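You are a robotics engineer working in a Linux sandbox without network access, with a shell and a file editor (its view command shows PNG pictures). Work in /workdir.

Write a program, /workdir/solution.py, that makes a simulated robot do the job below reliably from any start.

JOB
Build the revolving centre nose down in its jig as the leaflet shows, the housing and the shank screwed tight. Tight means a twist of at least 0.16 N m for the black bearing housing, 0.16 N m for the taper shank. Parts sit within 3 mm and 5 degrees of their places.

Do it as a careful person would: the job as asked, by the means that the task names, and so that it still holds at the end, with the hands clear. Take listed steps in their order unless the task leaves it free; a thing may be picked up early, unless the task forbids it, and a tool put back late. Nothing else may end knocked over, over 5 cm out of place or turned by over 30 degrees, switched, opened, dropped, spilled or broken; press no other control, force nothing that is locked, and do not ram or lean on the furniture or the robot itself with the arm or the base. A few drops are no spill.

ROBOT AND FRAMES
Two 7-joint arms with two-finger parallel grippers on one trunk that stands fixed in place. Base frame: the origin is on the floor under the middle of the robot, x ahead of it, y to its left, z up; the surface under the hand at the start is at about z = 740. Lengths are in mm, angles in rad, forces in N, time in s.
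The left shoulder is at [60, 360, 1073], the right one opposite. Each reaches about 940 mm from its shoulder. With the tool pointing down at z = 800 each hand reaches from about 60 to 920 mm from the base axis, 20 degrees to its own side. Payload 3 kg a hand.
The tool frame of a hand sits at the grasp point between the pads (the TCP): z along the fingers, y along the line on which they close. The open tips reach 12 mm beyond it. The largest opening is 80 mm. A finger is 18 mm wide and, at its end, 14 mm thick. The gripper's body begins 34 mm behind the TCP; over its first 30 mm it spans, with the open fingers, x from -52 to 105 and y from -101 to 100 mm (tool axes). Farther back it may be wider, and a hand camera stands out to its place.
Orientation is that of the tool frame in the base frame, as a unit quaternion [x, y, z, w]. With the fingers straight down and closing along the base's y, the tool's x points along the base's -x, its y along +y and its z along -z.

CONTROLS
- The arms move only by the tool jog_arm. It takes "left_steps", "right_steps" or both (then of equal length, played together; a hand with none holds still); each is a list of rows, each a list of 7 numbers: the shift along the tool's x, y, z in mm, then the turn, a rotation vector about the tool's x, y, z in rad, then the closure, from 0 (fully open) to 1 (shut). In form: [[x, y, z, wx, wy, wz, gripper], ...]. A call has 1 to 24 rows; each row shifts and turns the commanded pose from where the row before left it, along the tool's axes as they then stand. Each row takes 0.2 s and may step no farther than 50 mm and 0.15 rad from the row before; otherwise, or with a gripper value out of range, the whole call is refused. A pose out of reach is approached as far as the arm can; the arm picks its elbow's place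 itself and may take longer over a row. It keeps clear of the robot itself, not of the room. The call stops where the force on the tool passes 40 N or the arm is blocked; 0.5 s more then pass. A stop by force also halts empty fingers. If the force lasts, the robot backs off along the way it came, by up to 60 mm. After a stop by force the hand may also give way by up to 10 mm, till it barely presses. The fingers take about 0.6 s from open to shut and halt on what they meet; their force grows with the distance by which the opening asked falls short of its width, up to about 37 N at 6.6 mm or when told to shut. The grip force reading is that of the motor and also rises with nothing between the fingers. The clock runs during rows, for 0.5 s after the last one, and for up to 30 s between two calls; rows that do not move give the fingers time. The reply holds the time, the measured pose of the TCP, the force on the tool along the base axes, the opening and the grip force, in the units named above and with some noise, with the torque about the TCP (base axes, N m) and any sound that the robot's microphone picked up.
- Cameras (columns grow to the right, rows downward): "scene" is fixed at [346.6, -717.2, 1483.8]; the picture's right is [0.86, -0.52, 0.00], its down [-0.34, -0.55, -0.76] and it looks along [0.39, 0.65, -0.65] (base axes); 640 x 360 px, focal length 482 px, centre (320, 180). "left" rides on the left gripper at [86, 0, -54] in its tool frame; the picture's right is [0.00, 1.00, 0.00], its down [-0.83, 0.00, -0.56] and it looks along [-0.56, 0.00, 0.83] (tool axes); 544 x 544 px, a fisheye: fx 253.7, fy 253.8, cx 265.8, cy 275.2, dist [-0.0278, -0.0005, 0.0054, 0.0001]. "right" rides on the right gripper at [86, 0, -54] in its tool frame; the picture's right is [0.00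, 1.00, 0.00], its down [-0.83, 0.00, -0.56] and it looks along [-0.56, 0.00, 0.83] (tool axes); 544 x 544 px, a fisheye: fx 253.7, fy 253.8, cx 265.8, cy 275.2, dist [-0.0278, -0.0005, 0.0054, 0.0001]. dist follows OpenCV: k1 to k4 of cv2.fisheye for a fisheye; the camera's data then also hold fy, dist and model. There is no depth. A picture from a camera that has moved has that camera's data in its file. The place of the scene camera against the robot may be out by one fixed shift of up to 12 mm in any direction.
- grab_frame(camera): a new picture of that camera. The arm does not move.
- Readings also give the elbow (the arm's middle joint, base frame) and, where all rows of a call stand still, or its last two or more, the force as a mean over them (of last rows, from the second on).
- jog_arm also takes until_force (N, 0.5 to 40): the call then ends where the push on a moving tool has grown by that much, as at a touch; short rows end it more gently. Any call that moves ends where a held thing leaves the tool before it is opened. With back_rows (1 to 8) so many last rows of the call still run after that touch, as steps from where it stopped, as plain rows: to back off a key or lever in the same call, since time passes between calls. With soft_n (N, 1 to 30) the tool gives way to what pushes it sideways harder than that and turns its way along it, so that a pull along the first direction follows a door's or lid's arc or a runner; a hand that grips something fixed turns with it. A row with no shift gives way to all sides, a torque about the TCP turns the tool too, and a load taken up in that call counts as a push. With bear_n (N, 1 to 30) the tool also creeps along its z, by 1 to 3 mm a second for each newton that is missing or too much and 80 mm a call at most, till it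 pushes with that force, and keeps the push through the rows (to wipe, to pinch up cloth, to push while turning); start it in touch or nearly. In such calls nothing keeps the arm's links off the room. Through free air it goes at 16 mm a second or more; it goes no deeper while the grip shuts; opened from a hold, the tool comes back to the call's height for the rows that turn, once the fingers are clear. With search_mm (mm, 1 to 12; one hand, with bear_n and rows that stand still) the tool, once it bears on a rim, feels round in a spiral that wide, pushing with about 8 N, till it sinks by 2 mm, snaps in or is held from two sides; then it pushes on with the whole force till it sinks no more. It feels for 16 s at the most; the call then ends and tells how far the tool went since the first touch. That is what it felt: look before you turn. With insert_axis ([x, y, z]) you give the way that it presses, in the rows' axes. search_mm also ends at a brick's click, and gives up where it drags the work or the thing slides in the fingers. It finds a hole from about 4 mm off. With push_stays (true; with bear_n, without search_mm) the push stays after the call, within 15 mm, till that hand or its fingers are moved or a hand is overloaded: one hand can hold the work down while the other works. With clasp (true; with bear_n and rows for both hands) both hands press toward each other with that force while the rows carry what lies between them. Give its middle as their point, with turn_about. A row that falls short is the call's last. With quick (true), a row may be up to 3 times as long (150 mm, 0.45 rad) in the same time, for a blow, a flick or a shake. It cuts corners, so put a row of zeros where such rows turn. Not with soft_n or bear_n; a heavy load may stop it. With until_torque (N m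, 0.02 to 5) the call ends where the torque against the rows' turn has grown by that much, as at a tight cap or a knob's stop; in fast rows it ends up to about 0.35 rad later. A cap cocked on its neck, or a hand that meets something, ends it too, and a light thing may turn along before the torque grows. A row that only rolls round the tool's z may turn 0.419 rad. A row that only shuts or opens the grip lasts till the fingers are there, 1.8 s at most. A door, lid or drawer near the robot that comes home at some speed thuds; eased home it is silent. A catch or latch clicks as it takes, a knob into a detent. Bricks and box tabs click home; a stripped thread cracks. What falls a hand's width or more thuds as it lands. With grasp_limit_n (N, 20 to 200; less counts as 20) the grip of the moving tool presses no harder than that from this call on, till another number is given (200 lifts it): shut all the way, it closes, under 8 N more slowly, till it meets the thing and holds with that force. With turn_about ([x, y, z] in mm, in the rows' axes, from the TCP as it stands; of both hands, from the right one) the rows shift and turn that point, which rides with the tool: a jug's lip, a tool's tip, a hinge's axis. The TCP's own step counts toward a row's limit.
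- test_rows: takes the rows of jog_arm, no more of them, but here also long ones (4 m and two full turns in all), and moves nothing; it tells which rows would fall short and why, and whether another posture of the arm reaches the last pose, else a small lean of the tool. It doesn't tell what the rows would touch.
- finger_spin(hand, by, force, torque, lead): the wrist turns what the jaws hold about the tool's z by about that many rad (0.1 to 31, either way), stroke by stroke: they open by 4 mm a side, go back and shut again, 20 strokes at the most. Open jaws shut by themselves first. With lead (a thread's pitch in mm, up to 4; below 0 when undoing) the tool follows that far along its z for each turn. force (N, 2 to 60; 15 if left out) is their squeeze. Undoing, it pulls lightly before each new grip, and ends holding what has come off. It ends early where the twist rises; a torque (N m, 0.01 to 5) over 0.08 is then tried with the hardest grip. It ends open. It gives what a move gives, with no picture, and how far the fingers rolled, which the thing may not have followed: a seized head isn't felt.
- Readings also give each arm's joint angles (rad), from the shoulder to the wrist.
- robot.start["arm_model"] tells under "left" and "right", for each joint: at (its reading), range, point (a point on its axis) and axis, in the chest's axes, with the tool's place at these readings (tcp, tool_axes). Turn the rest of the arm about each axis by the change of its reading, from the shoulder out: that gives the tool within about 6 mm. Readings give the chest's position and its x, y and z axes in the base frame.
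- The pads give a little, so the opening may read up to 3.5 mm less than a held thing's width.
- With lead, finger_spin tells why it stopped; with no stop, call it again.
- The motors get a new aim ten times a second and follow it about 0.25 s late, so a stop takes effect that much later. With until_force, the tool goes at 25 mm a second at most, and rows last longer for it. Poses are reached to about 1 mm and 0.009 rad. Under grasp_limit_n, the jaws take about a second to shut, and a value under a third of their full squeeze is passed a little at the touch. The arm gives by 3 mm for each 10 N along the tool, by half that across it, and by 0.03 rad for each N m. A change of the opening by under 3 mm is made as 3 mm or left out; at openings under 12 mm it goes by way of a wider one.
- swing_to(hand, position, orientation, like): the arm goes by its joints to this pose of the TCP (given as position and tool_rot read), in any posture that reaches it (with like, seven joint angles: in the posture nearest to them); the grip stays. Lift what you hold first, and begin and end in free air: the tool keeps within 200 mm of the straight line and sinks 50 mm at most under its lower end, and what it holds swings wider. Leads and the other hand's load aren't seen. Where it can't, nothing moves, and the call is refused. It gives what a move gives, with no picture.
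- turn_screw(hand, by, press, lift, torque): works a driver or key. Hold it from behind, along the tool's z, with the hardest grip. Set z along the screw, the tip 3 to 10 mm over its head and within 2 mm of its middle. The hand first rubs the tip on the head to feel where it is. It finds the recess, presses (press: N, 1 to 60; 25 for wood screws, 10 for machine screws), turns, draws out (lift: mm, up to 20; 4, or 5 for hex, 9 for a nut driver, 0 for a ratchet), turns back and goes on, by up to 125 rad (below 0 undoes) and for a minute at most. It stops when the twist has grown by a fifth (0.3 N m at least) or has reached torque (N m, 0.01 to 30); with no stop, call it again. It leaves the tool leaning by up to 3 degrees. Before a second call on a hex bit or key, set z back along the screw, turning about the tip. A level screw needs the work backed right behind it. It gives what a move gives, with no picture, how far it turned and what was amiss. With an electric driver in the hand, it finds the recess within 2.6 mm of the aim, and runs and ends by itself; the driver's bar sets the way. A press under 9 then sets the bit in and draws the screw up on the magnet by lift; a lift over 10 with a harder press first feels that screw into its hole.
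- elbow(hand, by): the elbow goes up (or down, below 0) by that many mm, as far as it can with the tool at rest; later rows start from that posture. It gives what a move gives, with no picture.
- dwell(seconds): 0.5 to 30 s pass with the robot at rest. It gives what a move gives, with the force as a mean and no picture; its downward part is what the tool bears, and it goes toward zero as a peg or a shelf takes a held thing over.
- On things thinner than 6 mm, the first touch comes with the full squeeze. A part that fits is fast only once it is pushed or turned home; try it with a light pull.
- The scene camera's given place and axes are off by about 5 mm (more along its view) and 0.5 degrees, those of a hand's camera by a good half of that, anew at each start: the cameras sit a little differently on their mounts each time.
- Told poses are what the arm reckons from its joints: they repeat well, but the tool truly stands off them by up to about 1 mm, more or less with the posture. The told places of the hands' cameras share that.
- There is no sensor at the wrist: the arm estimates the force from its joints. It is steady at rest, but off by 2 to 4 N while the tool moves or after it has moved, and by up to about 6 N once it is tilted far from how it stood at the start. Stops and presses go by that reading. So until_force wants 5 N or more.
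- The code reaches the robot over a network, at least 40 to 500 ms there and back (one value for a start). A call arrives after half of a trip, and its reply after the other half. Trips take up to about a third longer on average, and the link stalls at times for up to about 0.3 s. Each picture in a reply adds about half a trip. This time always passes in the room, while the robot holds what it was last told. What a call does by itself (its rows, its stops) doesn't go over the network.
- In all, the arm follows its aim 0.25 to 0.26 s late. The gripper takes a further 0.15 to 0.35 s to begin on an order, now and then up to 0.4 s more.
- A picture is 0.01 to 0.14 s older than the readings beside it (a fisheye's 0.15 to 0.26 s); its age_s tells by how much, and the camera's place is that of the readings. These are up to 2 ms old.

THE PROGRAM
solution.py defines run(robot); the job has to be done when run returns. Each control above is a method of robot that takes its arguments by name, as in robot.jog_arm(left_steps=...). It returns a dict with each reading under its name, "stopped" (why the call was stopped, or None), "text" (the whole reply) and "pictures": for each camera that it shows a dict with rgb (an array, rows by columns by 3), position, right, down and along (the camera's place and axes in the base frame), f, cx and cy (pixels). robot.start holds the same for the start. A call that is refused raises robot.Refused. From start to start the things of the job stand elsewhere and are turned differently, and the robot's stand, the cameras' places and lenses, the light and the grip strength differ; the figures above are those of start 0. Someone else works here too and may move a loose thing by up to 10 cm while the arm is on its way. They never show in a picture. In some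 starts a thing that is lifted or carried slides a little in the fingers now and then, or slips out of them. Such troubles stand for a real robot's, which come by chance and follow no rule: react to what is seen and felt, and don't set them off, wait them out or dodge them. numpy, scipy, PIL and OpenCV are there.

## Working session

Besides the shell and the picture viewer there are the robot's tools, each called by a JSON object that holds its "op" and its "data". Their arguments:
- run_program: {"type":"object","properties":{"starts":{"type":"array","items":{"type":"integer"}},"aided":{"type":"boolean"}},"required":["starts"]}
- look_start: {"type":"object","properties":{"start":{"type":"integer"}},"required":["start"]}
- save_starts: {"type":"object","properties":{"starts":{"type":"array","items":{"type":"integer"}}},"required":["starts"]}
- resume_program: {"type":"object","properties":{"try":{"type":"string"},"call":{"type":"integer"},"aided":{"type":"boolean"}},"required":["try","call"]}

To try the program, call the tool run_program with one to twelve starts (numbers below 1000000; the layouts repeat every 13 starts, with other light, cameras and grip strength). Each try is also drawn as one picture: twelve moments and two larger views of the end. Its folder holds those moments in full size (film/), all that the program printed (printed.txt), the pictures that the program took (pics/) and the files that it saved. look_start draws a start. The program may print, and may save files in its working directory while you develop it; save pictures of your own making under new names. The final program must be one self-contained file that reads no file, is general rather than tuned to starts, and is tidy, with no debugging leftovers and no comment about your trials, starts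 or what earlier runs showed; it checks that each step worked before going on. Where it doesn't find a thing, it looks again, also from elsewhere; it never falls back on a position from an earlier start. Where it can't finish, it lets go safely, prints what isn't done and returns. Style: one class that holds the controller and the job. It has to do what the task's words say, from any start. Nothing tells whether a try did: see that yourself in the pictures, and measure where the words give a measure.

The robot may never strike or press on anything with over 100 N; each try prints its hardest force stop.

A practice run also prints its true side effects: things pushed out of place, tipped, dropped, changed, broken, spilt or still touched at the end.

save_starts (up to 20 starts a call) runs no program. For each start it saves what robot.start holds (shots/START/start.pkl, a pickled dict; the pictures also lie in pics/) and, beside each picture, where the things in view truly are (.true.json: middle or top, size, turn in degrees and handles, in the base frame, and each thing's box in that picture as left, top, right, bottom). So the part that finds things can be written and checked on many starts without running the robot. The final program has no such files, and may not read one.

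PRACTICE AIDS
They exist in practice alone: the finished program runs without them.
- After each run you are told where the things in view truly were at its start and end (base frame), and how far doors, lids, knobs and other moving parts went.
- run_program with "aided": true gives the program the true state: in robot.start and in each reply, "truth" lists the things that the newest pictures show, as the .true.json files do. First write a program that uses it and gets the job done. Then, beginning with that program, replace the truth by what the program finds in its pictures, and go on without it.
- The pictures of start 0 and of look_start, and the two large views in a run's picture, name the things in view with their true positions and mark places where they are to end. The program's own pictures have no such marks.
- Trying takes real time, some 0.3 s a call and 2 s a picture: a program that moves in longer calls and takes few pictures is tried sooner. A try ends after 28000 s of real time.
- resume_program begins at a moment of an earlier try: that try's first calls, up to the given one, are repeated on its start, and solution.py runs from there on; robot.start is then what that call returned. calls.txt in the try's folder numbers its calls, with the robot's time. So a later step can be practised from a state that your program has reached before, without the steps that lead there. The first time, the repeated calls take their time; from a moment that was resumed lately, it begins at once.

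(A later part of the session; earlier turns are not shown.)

```bash
cd /workdir; cat build.sh; wc -l src/*; cat src/00_head.py src/10_geom.py
```

```text
#!/bin/sh
cd /workdir; cat src/[0-9]*.py > ${1:-solution.py}
   93 src/00_head.py
  113 src/10_geom.py
  123 src/20_cam.py
  156 src/30_find.py
  152 src/40_move.py
  135 src/50_plan.py
  772 total
"""Builds the revolving centre nose down in its jig, as the leaflet shows."""

from copy import copy
from itertools import product
from types import SimpleNamespace

import cv2
import numpy as np
from numpy.linalg import inv, norm
from scipy.spatial.transform import Rotation

BENCH = 740.0
X, Y, Z = np.eye(3)
DOWN = np.diag([-1.0, 1.0, -1.0])
HANDS = ("right", "left")
OPEN = 80.0
SQUARE = 999.0
SIGHT_STEPS = np.r_[0.6, 1.2, np.arange(2, 30, 2.0), np.arange(30, 110, 4.0)]
MAP_STEP = 2.0
MAP = np.stack(np.meshgrid(np.arange(540, 1080, MAP_STEP), np.arange(-820, 620, MAP_STEP), BENCH + 10,
                           indexing="ij"), -1)[:, :, 0]

# A shape is a list of solids round its z axis. "wall" and "bore" are (height, radius) profiles, "marks" are
# visible circles, "flats" cut the solid to these half widths (a wall of radius SQUARE makes it a box).
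SHAPES = {
    "pads": [dict(wall=[(-4.8, SQUARE), (10.2, SQUARE)], flats=(8.6, 4.65), at=(-0.4, y)) for y in (-44.85, 44.85)],
    "leaflet": [dict(wall=[(0, SQUARE), (292, SQUARE)], flats=(2, 215))],
    "jig": [dict(wall=[(0, SQUARE), (6, SQUARE)], flats=(40, 62)),
            dict(wall=[(6, 36), (34, 36)], bore=[(34, 14)]),
            *[dict(wall=[(34, SQUARE), (40, SQUARE)], flats=(3, 15), at=(x, 0)) for x in (-28.6, 28.6)],
            *[dict(wall=[(6, 5), (11, 5)], at=(0, y)) for y in (-52, 52)]],
    "block": [dict(wall=[(0, SQUARE), (52, SQUARE)], flats=(26, 26), at=(0, 39), bore=[(52, 13.5)]),
              dict(wall=[(0, SQUARE), (16, SQUARE)], flats=(26, 39), at=(0, -26)),
              dict(wall=[(15.9, 6.5), (16, 6.5)], at=(0, -39))],
    "rack": [dict(wall=[(0, SQUARE), (8, SQUARE)], flats=(20, 100)),
             *[dict(wall=[(8, 10), (20, 10), (20, 6.5), (22, 6.5)], at=(0, y)) for y in (-70, 0, 70)]],
    "nose ring": [dict(wall=[(0, 29), (14, 29), (14, 20), (22, 20)], flats=(25, 30), bore=[(0, 13.3), (22, 13.3)])],
    "spindle": [dict(wall=[(0, 0), (22.5, 13), (46, 13), (46, 16), (50, 16), (50, 7.4), (97.5, 7.4)])],
    "large bearing": [dict(wall=[(0, 17.5), (11, 17.5)], bore=[(0, 7.8), (11, 7.8)], marks=[(11, 10.3), (11, 14.9)])],
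    "spacer": [dict(wall=[(0, 11.5), (10, 11.5)], bore=[(0, 7.8), (10, 7.8)])],
    "washer": [dict(wall=[(0, 13.7), (3.5, 13.7)], bore=[(0, 7.7), (3.5, 7.7)])],
    "cage": [dict(wall=[(0, 14), (4.5, 14)], bore=[(0, 7.8), (4.5, 7.8)])],
    "small bearing": [dict(wall=[(0, 14), (9, 14)], bore=[(0, 7.8), (9, 7.8)], marks=[(9, 10), (9, 12)])],
    "housing": [dict(wall=[(0, 25), (28, 25), (34, 20), (71, 20)], bore=[(0, 20.5), (58, 14.5), (58, 6), (71, 6)])],
    "shank": [dict(wall=[(0, 5.6), (10, 5.6), (10, 11.9), (85, 9.9)])],
}
TONES = {"jig": "green", "block": "warm", "rack": "warm", "nose ring": "warm", "spindle": "steel",
         "large bearing": "red", "spacer": "warm", "washer": "black", "cage": "warm", "small bearing": "steel",
         "housing": "black", "shank": "steel"}
# The ways in which a thing can rest: tilt of its axis (degrees) and height of its middle over the bench.
RESTS = {"jig": [(0, 20)], "block": [(0, 26)], "rack": [(0, 11)],
         "nose ring": [(0, 11), (180, 11)], "spindle": [(83.6, 16.2)], "large bearing": [(0, 5.5)],
         "spacer": [(0, 5)], "washer": [(0, 2), (0, 10), (0, 22)],
         "cage": [(0, 2.5), (0, 10.5), (0, 22.5), (29, 16.7)], "small bearing": [(0, 4.5)],
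         "housing": [(96.7, 24), (0, 35.5), (180, 35.5)], "shank": [(91.4, 11.2)]}
ON_BENCH = np.diag([2, 2, 0, 0, 0, 0.05])[[0, 1, 5]]
BENCH_FRONT, BENCH_HALF_WIDTH = 548.0, 595.0
# Where the fingers may take a part: height on its axis, width there, and how unwelcome that grip is.
GRIPS = {"nose ring": [(11, 50, 0), (19, 40, 0.6), (7, 58, 0.5)], "spindle": [(68, 15, 0), (84, 15, 0.4), (34, 26, 0.2)],
         "large bearing": [(5.5, 35, 0)], "spacer": [(5, 23, 0)], "washer": [(2, 28, 0)], "cage": [(2.3, 28, 0)],
         "small bearing": [(4.5, 28, 0)], "housing": [(48, 40, 0), (59, 40, 0.2), (17, 50, 0.3)],
         "shank": [(48, 22, 0), (70, 21, 0.3), (24, 23, 0.4)]}
FIXTURES = ("jig", "block", "rack")
ORDER = ("nose ring", "spindle", "large bearing", "spacer", "washer", "cage", "washer", "small bearing",
         "housing", "shank")
SEATS = (34, 10, 60, 71, 81, 84.5, 89.5, 93, 48, 109)
THREADS = {"housing": 1.5, "shank": 1.5}
SHANK_HOLE = (0, -39, 6)
FINGER_ROOM = 9.0
HOVER = 45.0
EASY_STANDING, EASY_LYING = 3.0, 5.5


class CentreBuilder:
    """Finds the parts with the hand cameras and assembles them."""

    def __init__(self, robot):
        self.robot = robot
        self.state = dict(robot.start)
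        self.mount, self.told_mount = {}, {}
        self.things = []
        self.done = 0
        self.closure = dict.fromkeys(HANDS, 0.0)
        self.held = dict.fromkeys(HANDS)
        self.arms = {hand: self.measure_arm(hand) for hand in HANDS}
        self.skins = {kind: self.skin(kind) for kind in SHAPES}

    def length(self, kind):
        return max(solid["wall"][-1][0] for solid in SHAPES[kind])

    def middle(self, kind, pose):
        return self.apply(pose, Z * self.length(kind) / 2)

    # ------------------------------------------------------------------ geometry

    @staticmethod
    def frame(position=(0, 0, 0), axes=np.eye(3)):
        pose = np.eye(4)
        pose[:3, :3], pose[:3, 3] = axes, position
        return pose

    @staticmethod
    def turn(vector):
        return cv2.Rodrigues(np.array(vector, float))[0]

    @staticmethod
    def apply(pose, points):
        return np.asarray(points, float) @ pose[:3, :3].T + pose[:3, 3]

    @staticmethod
    def unapply(pose, points):
        return (np.asarray(points, float) - pose[:3, 3]) @ pose[:3, :3]

    def moved(self, pose, shift=(0, 0, 0), turn=(0, 0, 0), about=None):
        """The pose turned about a point (its origin by default) and shifted, in base axes."""
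        about = pose[:3, 3] if about is None else about
        spin = self.turn(turn)
        return self.frame(about + spin @ (pose[:3, 3] - about) + shift, spin @ pose[:3, :3])

    @staticmethod
    def inside(shape, points, margin=0.2):
        """Which points (in the shape's own frame) lie within its material."""
        found = np.zeros(points.shape[:-1], bool)
        for solid in shape:
            heights, radii = np.transpose(solid["wall"])
            near = (points[..., 2] > heights[0] + margin) & (points[..., 2] < heights[-1] - margin)
            x, y, h = (points[near] - (*solid.get("at", (0, 0)), 0)).T
            r = np.sqrt(x * x + y * y)
            hit = r < np.minimum(np.interp(h - margin, heights, radii), np.interp(h + margin, heights, radii)) - margin
            if "bore" in solid:
                hit &= r > np.interp(h, *np.transpose(solid["bore"])) + margin
            if "flats" in solid:
                hit &= (abs(x) < solid["flats"][0] - margin) & (abs(y) < solid["flats"][1] - margin)
            found[near] |= hit
        return found

    @staticmethod
    def creases(solid, eye, step):
        """Points and directions on the rims, corners and outlines of one solid."""
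        at = np.array((*solid.get("at", (0, 0)), 0.0))
        eye, wall, points, ways = eye - at, solid["wall"], [], []

        def line(a, b):
            a, b = np.array(a, float), np.array(b, float)
            n = int(norm(b - a) / step + 0.5)
            points.append(a + np.outer((np.arange(n) + 0.5) / max(n, 1), b - a))
            ways.append(np.tile((b - a) / norm(b - a), (n, 1)))

        for h, r in [*wall, *solid.get("bore", ()), *solid.get("marks", ())]:
            if 1 < r < SQUARE:
                angle = np.linspace(0, 2 * np.pi, int(2 * np.pi * r / step), endpoint=False)
                points.append(np.stack([r * np.cos(angle), r * np.sin(angle), h + 0 * angle], 1))
                ways.append(np.stack([-np.sin(angle), np.cos(angle), 0 * angle], 1))
        for (h0, r0), (h1, r1) in zip(wall, wall[1:]):
            cosine = (r0 + (r1 - r0) / max(h1 - h0, 1e-6) * (eye[2] - h0)) / (norm(eye[:2]) + 1e-6)
            if abs(cosine) < 1 and r0 < SQUARE:
                for angle in np.arctan2(eye[1], eye[0]) + np.arccos(cosine) * np.array([-1, 1]):
                    line((r0 * np.cos(angle), r0 * np.sin(angle), h0), (r1 * np.cos(angle), r1 * np.sin(angle), h1))
        flats = np.array(solid.get("flats", (SQUARE, SQUARE)))
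        if "flats" in solid:
            corners = flats * [(1, 1), (-1, 1), (-1, -1), (1, -1)]
            for a, b in zip(corners, np.roll(corners, 1, 0)):
                line((*a, wall[0][0]), (*a, wall[-1][0]))
                for h in (wall[0][0], wall[-1][0]):
                    line((*a, h), (*b, h))
        points, ways = np.vstack(points), np.vstack(ways)
        keep = (abs(points[:, :2]) < flats + 0.01).all(1)
        keep &= norm(points[:, :2], axis=1) < max(r for _, r in wall) + 0.01
        return points[keep] + at, ways[keep]

    def hidden(self, shape, points, eye):
        """Which points the shape hides from the eye (all in the shape's own frame)."""
        sight = eye - points
        sight /= norm(sight, axis=1)[:, None]
        return self.inside(shape, points[:, None] + SIGHT_STEPS[:, None] * sight[:, None]).any(1)

    def outline(self, kind, pose, eye, step):
        """Points and directions (base frame) on the edges that a thing shows to the eye."""
        eye = self.unapply(pose, eye)
        points, ways = map(np.vstack, zip(*(self.creases(solid, eye, step) for solid in SHAPES[kind])))
        seen = ~self.hidden(SHAPES[kind], points, eye)
        return self.apply(pose, points[seen]), ways[seen] @ pose[:3, :3].T

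    def skin(self, kind, step=4.0):
        """Points spread over a shape's surface, in its own frame."""
        points = []
        for solid in SHAPES[kind]:
            wall, flats = np.array(solid["wall"], float), np.array(solid.get("flats", (SQUARE, SQUARE)), float)
            at = (*solid.get("at", (0, 0)), 0)
            if wall[0, 1] == SQUARE:
                pitch = max(step * 1.5, flats.max() / 12)
                spans = [(-flats[0], flats[0]), (-flats[1], flats[1]), wall[:, 0]]
                block = np.stack(np.meshgrid(*[np.linspace(a, b, int((b - a) / pitch) + 2) for a, b in spans]), -1)
                shell = np.ones(block.shape[:3], bool)
                shell[1:-1, 1:-1, :-1] = False
                points.append(block[shell] + at)
                continue
            bore = solid.get("bore", [(0, 0)])
            profile = np.vstack([(wall[0, 0], bore[0][1]), wall, (wall[-1, 0], bore[-1][1])])
            for a, b in zip(profile, profile[1:]):
                for h, r in np.linspace(a, b, int(norm(b - a) / step) + 1, endpoint=False):
                    angle = np.linspace(0, 2 * np.pi, int(2 * np.pi * r / step) + 1, endpoint=False)
                    ring = np.clip(r * np.stack([np.cos(angle), np.sin(angle)], 1), -flats, flats)
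                    points.append(np.column_stack([ring, h + 0 * angle]) + at)
        return np.vstack(points)
```

```bash
cd /workdir; cat src/20_cam.py src/30_find.py
```

```text
    # ------------------------------------------------------------------ pictures

    def make_view(self, hand, picture):
        """A hand camera's picture with its colour gradients and the tool pose that it was taken from."""
        axes = Rotation.from_matrix(np.transpose([picture[k] for k in ("right", "down", "along")])).as_matrix()
        told = self.frame(picture["position"], axes)
        if hand not in self.mount:
            self.told_mount[hand] = self.mount[hand] = inv(self.tool(hand)) @ told
        rgb = cv2.GaussianBlur(np.asarray(picture["rgb"], np.float32), (0, 0), 0.7)
        red, green, blue = cv2.split(np.log(rgb + 25))
        tint = cv2.GaussianBlur(cv2.merge([red - green, (red + green) / 2 - blue]), (0, 0), 0.7)
        colour = np.dstack([(red + green + blue) / 3, 2 * tint])
        dx, dy = cv2.Sobel(colour, -1, 1, 0, scale=1 / 8), cv2.Sobel(colour, -1, 0, 1, scale=1 / 8)
        xx, yy, xy = (dx * dx).sum(2), (dy * dy).sum(2), (dx * dy).sum(2)
        grain = 3 * np.median((xx + yy)[150:350, 150:400]) + 0.012 ** 2
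        view = SimpleNamespace(
            hand=hand, tool=told @ inv(self.told_mount[hand]), gap=self.gap(hand), lens=picture,
            dx=dx, dy=dy, grain=grain, edges=cv2.merge([xx - yy, 2 * xy]) / (xx + yy + grain)[..., None])
        bench = MAP[10:190:5, ::5]
        near = self.in_sight(view, bench) & (norm(bench - view.tool[:3, 3], axis=-1) < view.tool[2, 3] - BENCH + 160)
        view.colour = colour - np.median(self.sample(colour, self.project(view, bench))[near] if near.any()
                                         else colour[150:350, 150:400].reshape(-1, 3), 0)
        return view

    def camera(self, view):
        return view.tool @ self.mount[view.hand]

    def project(self, view, points):
        x, y, z = np.moveaxis(self.unapply(self.camera(view), points), -1, 0)
        lens, r = view.lens, np.sqrt(x * x + y * y) + 1e-9
        angle = np.arctan2(r, z)
        scale = angle * np.polyval([*lens["dist"][::-1], 1], angle * angle) / r
        return np.stack([lens["f"] * scale * x + lens["cx"], lens["fy"] * scale * y + lens["cy"]], -1) - 0.5

    @staticmethod
    def sample(image, pixels, how=cv2.INTER_LINEAR):
        return cv2.remap(image, pixels.astype(np.float32), None, how)

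    def in_sight(self, view, points):
        """Which points lie within the picture and are not hidden by the camera's own hand."""
        lens = view.lens
        seen = norm(self.project(view, points) - (lens["cx"], lens["cy"]), axis=-1) < lens["f"]
        eye = self.mount[view.hand][:3, 3]
        per_step = 1 / (self.unapply(view.tool, points) - eye + 1e-9)
        for low, high in self.hand_boxes(view.gap)[:5]:
            a, b = (low - eye) * per_step, (high - eye) * per_step
            enter, leave = np.minimum(a, b).max(-1), np.maximum(a, b).min(-1)
            seen &= (enter > leave) | (enter > 0.99)
        return seen

    def edges_in(self, view, kind, pose, spacing=2.5, blockers=()):
        """A thing's visible edge points with their pixels and their normals in the picture."""
        eye = self.camera(view)[:3, 3]
        points, ways = self.outline(kind, pose, eye, spacing * norm(self.middle(kind, pose) - eye) / view.lens["f"])
        seen = self.in_sight(view, points) | (kind == "pads")
        for other, place in blockers:
            seen &= ~self.hidden(SHAPES[other], self.unapply(place, points), self.unapply(place, eye))
        points, ways = points[seen], ways[seen]
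        pixels = self.project(view, points)
        along = self.project(view, points + 0.05 * ways) - pixels
        along /= norm(along, axis=1)[:, None] + 1e-12
        return points, pixels, along[:, ::-1] * (1, -1)

    def pixel_rates(self, view, points):
        """How the points' pixels move for each millimetre along the base axes."""
        return (self.project(view, points[:, None] + 0.5 * np.eye(3))
                - self.project(view, points[:, None] - 0.5 * np.eye(3)))

    def agreement(self, views, kind, pose, shifts=np.zeros((1, 3)), spacing=2.5, blockers=()):
        """For each shift of the pose, how well the pictures' edges follow the thing's (0: chance, 1: fully)."""
        total, count = np.zeros(len(shifts)), 0
        for view in views:
            points, pixels, normal = self.edges_in(view, kind, pose, spacing, blockers)
            if len(points):
                found = self.sample(view.edges, pixels + np.tensordot(shifts, self.pixel_rates(view, points), (1, 1)))
                wanted = np.stack([normal[:, 0] ** 2 - normal[:, 1] ** 2, 2 * normal[:, 0] * normal[:, 1]], 1)
                total += found.reshape(len(shifts), -1) @ wanted.ravel()
                count += len(points)
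        return total / (count + 5)

    def misfit(self, view, kind, pose, reach, blockers=()):
        """Match a thing's edges to the picture's within reach pixels: points, rates, offsets and weights."""
        points, pixels, normal = self.edges_in(view, kind, pose, blockers=blockers)
        if not len(points):
            return points, points, np.zeros(0), np.zeros(0)
        steps = np.arange(-2 * reach - 1, 2 * reach + 1.1, 0.5)
        line = pixels[:, None] + steps[:, None] * normal[:, None]
        dx, dy = self.sample(view.dx, line, cv2.INTER_CUBIC), self.sample(view.dy, line, cv2.INTER_CUBIC)
        nx, ny = normal[:, :1, None], normal[:, 1:, None]
        across, along = ((dx * nx + dy * ny) ** 2).sum(2), ((dy * nx - dx * ny) ** 2).sum(2)
        before, here, after = across[:, :-2], across[:, 1:-1], across[:, 2:]
        merit = (here / (here + 8 * along[:, 1:-1] + 2 * view.grain) * (here > before) * (here >= after)
                 * np.exp(-0.5 * (steps[1:-1] / reach) ** 2))
        best = np.arange(len(points)), merit.argmax(1)
        bend = np.minimum(before[best] - 2 * here[best] + after[best], -1e-12)
        offsets = steps[1:-1][best[1]] + np.clip(0.25 * (before[best] - after[best]) / bend, -0.5, 0.5)
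        return points, np.einsum("nij,nj->ni", self.pixel_rates(view, points), normal), offsets, merit[best]

    def refine(self, views, kind, pose, freedom, blockers=(), reaches=(3, 2, 1.4, 1, 1)):
        """Move a pose till its edges lie on the pictures'. Rows of freedom are shifts and turns about its middle."""
        for reach in reaches:
            points, rates, offsets, weights = map(np.concatenate, zip(
                *(self.misfit(view, kind, pose, reach, blockers) for view in views)))
            middle = self.middle(kind, pose)
            slopes = np.hstack([rates, np.cross(points - middle, rates)]) @ freedom.T * weights[:, None]
            step = np.linalg.solve(slopes.T @ slopes + np.eye(len(freedom)), slopes.T @ (offsets * weights)) @ freedom
            pose = self.moved(pose, step[:3], step[3:], middle)
        return pose

    @staticmethod
    def grid(axes, reach, step):
        """Shifts on a grid along the given axes."""
        ticks = np.arange(-np.ceil(reach / step), np.ceil(reach / step) + 1) * step
        return np.stack(np.meshgrid(*[ticks] * len(axes)), -1).reshape(-1, len(axes)) @ np.array(axes)

    def calibrate(self, views):
        """Correct a camera's mount by where it sees its own open finger pads."""
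        views = [SimpleNamespace(**{**vars(view), "tool": np.eye(4)}) for view in views]
        shifts = self.grid([X, Y, Z], 9, 0.75)
        pads = self.frame(shifts[self.agreement(views[:2], "pads", np.eye(4), shifts, spacing=4).argmax()])
        pads = self.refine(views, "pads", pads, np.diag([3, 3, 3, 3e-4, 3e-4, 3e-4]))
        self.mount[views[0].hand] = inv(pads) @ self.mount[views[0].hand]

    # ------------------------------------------------------------------ finding things

    @staticmethod
    def tone(colour, name):
        """How much colours (relative to the bench's) look like a material, from 0 to 1."""
        light, red, yellow = np.moveaxis(colour, -1, 0)
        grey = np.clip(-(red + yellow) / 0.25 - 0.3, 0, 1)
        reddish = np.clip((red - yellow / 2) / 0.15 - 0.3, 0, 1)
        if name == "red":
            return reddish
        if name == "warm":
            return np.clip((red + yellow) / 0.25 - 0.3, 0, 1) * (1 - reddish)
        if name == "green":
            return grey * np.clip((yellow / 2 - red) / 0.1 - 0.3, 0, 1)
        if name == "black":
            return grey * np.clip(-light / 0.4, 0, 1)
        return grey

    def bench_map(self, views):
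        """The bench's colours from above, blended from the nearest views."""
        total, weights = 0, 1e-7
        for view in views:
            weight = self.in_sight(view, MAP) * (300 / norm(MAP - self.camera(view)[:3, 3], axis=-1)) ** 12
            total = total + weight[..., None] * self.sample(view.colour, self.project(view, MAP))
            weights = weights + weight
        return (total / weights[..., None]).astype(np.float32)

    def find_leaflet(self, colours):
        """The leaflet's pose from the front edge of the wide pale patch at the back, if there is one."""
        pale = ((self.tone(colours, "steel") > 0.4) & (colours[..., 0] > -0.1) & (MAP[..., 0] > 850)).astype(np.uint8)
        _, labels, boxes, _ = cv2.connectedComponentsWithStats(pale)
        wide = [i for i, box in enumerate(boxes) if i and box[2] * MAP_STEP > 300]
        if not wide:
            return None
        patch = labels == max(wide, key=lambda i: boxes[i][2])
        columns = np.flatnonzero(patch.any(0))
        front = MAP[patch.argmax(0)[columns], columns]
        lines = []
        for yaw in np.radians(np.arange(-45, 45, 0.5)):
            depth = front @ (np.cos(yaw), np.sin(yaw), 0)
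            level = abs(depth[:, None] - depth) < 4
            lines.append((level.sum(1).max(), yaw, level[level.sum(1).argmax()]))
        _, yaw, on_edge = max(lines, key=lambda line: line[0])
        foot = front[on_edge][[0, -1]].mean(0) + (8, 0, -10)
        return self.frame(foot, self.turn(Z * yaw) @ self.turn(Y * np.radians(24)))

    def rest_pose(self, kind, spot, rest, yaw):
        axes = self.turn(Z * yaw) @ self.turn(Y * np.radians(rest[0]))
        return self.frame((*spot[:2], BENCH + rest[1]) - axes[:, 2] * self.length(kind) / 2, axes)

    def rest_poses(self, kind, spot, rests):
        """A thing's poses with its middle over a spot, for all the turns that look different."""
        poses = []
        for rest in rests:
            if rest[0] % 180 or kind == "block":
                yaws = np.arange(0, 360, 7.5 if self.length(kind) > 30 else 20)
            else:
                yaws = np.arange(-90, 90, 5) if "flats" in SHAPES[kind][0] else [0]
            poses += [self.rest_pose(kind, spot, rest, yaw) for yaw in np.radians(yaws)]
        return poses

    def likeness(self, views, kind, pose, blockers=()):
        """How well the pictures' edges and colours bear out a thing at a pose."""
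        points, tones = self.apply(pose, self.skins[kind] * (0.9, 0.9, 1)), [np.zeros(1)]
        for view in views:
            seen = self.in_sight(view, points)
            if seen.any():
                tones.append(self.tone(self.sample(view.colour, self.project(view, points[None, seen]))[0], TONES[kind]))
        edges = self.agreement(views, kind, pose, blockers=blockers)[0]
        return edges * min(1, 0.3 + 1.4 * np.concatenate(tones).mean())

    def search(self, views, kind, poses, shifts, freedom=ON_BENCH, blockers=(), tries=2):
        """The best of these poses under these shifts, refined, and its likeness."""
        scores = np.array([self.agreement(views, kind, pose, shifts, 3.5, blockers) for pose in poses])
        found = []
        for i in np.argsort(-scores.max(1))[:tries]:
            pose = self.moved(poses[i], shifts[scores[i].argmax()])
            pose = self.refine(views, kind, pose, freedom, blockers, reaches=(1.5, 1.2, 1, 1))
            found.append((pose, self.likeness(views, kind, pose, blockers)))
        return max(found, key=lambda pair: pair[1])

    def best_views(self, views, point, count):
        seeing = [view for view in views if self.in_sight(view, point)]
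        return sorted(seeing, key=lambda view: norm(self.camera(view)[:3, 3] - point))[:count]

    def spots(self, kind, colours, free):
        """Places on the map whose colour suggests this kind of thing."""
        size = np.ptp(self.skins[kind], axis=0).max()
        heat = cv2.GaussianBlur(self.tone(colours, TONES[kind]) * free, (0, 0), size / 4 / MAP_STEP)
        floor = 0.12 if kind not in FIXTURES else 0.6 * heat.max()
        for _ in range(8):
            peak = np.unravel_index(heat.argmax(), heat.shape)
            if heat[peak] <= floor:
                return
            yield MAP[peak]
            heat[norm(MAP - MAP[peak], axis=-1) < max(20, size / 2)] = 0

    def footprint(self, thing, margin):
        """The cells of the map that lie under a thing."""
        cells = (self.apply(thing.pose, self.skins[thing.kind]) - MAP[0, 0])[:, 1::-1] / MAP_STEP
        mask, hull = np.zeros(MAP.shape[:2], np.uint8), cv2.convexHull(np.round(cells).astype(np.int32))
        cv2.fillConvexPoly(mask, hull, 1)
        return cv2.polylines(mask, [hull], True, 1, int(2 * margin / MAP_STEP) + 1) > 0

    def clash(self, one, other):
        """Whether two findings claim the same room."""
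        if "rack" in (one.kind, other.kind) and {one.kind, other.kind} & {"washer", "cage"}:
            return False
        a, b = self.footprint(one, 0), self.footprint(other, 0)
        return (a & b).sum() > 0.3 * min(a.sum(), b.sum())

    def find(self, views, colours, free, kinds):
        """Look for these things on the free part of the map; the most convincing findings get their room first."""
        findings, kinds = [], list(kinds)
        for kind in set(kinds):
            spots = [(spot, 18) for spot in self.spots(kind, colours, free)]
            if kind in ("washer", "cage") and self.thing("rack"):
                spots += [(self.apply(self.thing("rack").pose, (0, y, 10)), 14) for y in range(-92, 93, 23)]
            for spot, reach in spots:
                seeing = self.best_views(views, spot, 3 if self.length(kind) < 20 else 2)
                if seeing:
                    shifts = self.grid([X, Y], *((40, 3) if kind in FIXTURES else (reach, 1.5)))
                    pose, score = self.search(seeing, kind, self.rest_poses(kind, spot, RESTS[kind]), shifts)
                    findings.append(SimpleNamespace(kind=kind, pose=pose, score=score, loose=kind not in FIXTURES))
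        self.findings+=findings #DEV
        for finding in sorted(findings, key=lambda found: -found.score):
            if finding.kind in kinds and finding.score > 0.1 and not any(self.clash(finding, t) for t in self.things):
                kinds.remove(finding.kind)
                self.things.append(finding)
                free &= ~self.footprint(finding, 6)

    def thing(self, kind):
        return next((thing for thing in self.things if thing.kind == kind), None)

    def take_stock(self, views, wanted):
        """Find the fixtures (once) and all the wanted loose parts in overview pictures."""
        self.findings=[] #DEV
        colours = self.bench_map(views)
        self.things = [thing for thing in self.things if not thing.loose]
        pose = None if self.thing("leaflet") else self.find_leaflet(colours)
        if pose is not None:
            self.things.append(SimpleNamespace(kind="leaflet", pose=pose, loose=False))
        free = MAP[..., 0] > BENCH_FRONT
        for thing in self.things:
            free &= ~self.footprint(thing, 10)
            if thing.kind == "leaflet":
                depth, side, _ = np.moveaxis(self.unapply(thing.pose, MAP), -1, 0)
                free &= (depth < 0) | (abs(side) > 215 + depth / 2)
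        self.find(views, colours, free, ["jig"] * (not self.thing("jig")))
        if self.thing("jig"):
            free &= abs(MAP[..., 1] - self.thing("jig").pose[1, 3]) < BENCH_HALF_WIDTH
        self.find(views, colours, free, [kind for kind in FIXTURES if not self.thing(kind)])
        for group in (("housing", "nose ring", "large bearing"), ("spindle", "shank"),
                      ("washer", "small bearing", "spacer", "cage")):
            self.find(views, colours, free, [kind for kind in wanted if kind in group])
```

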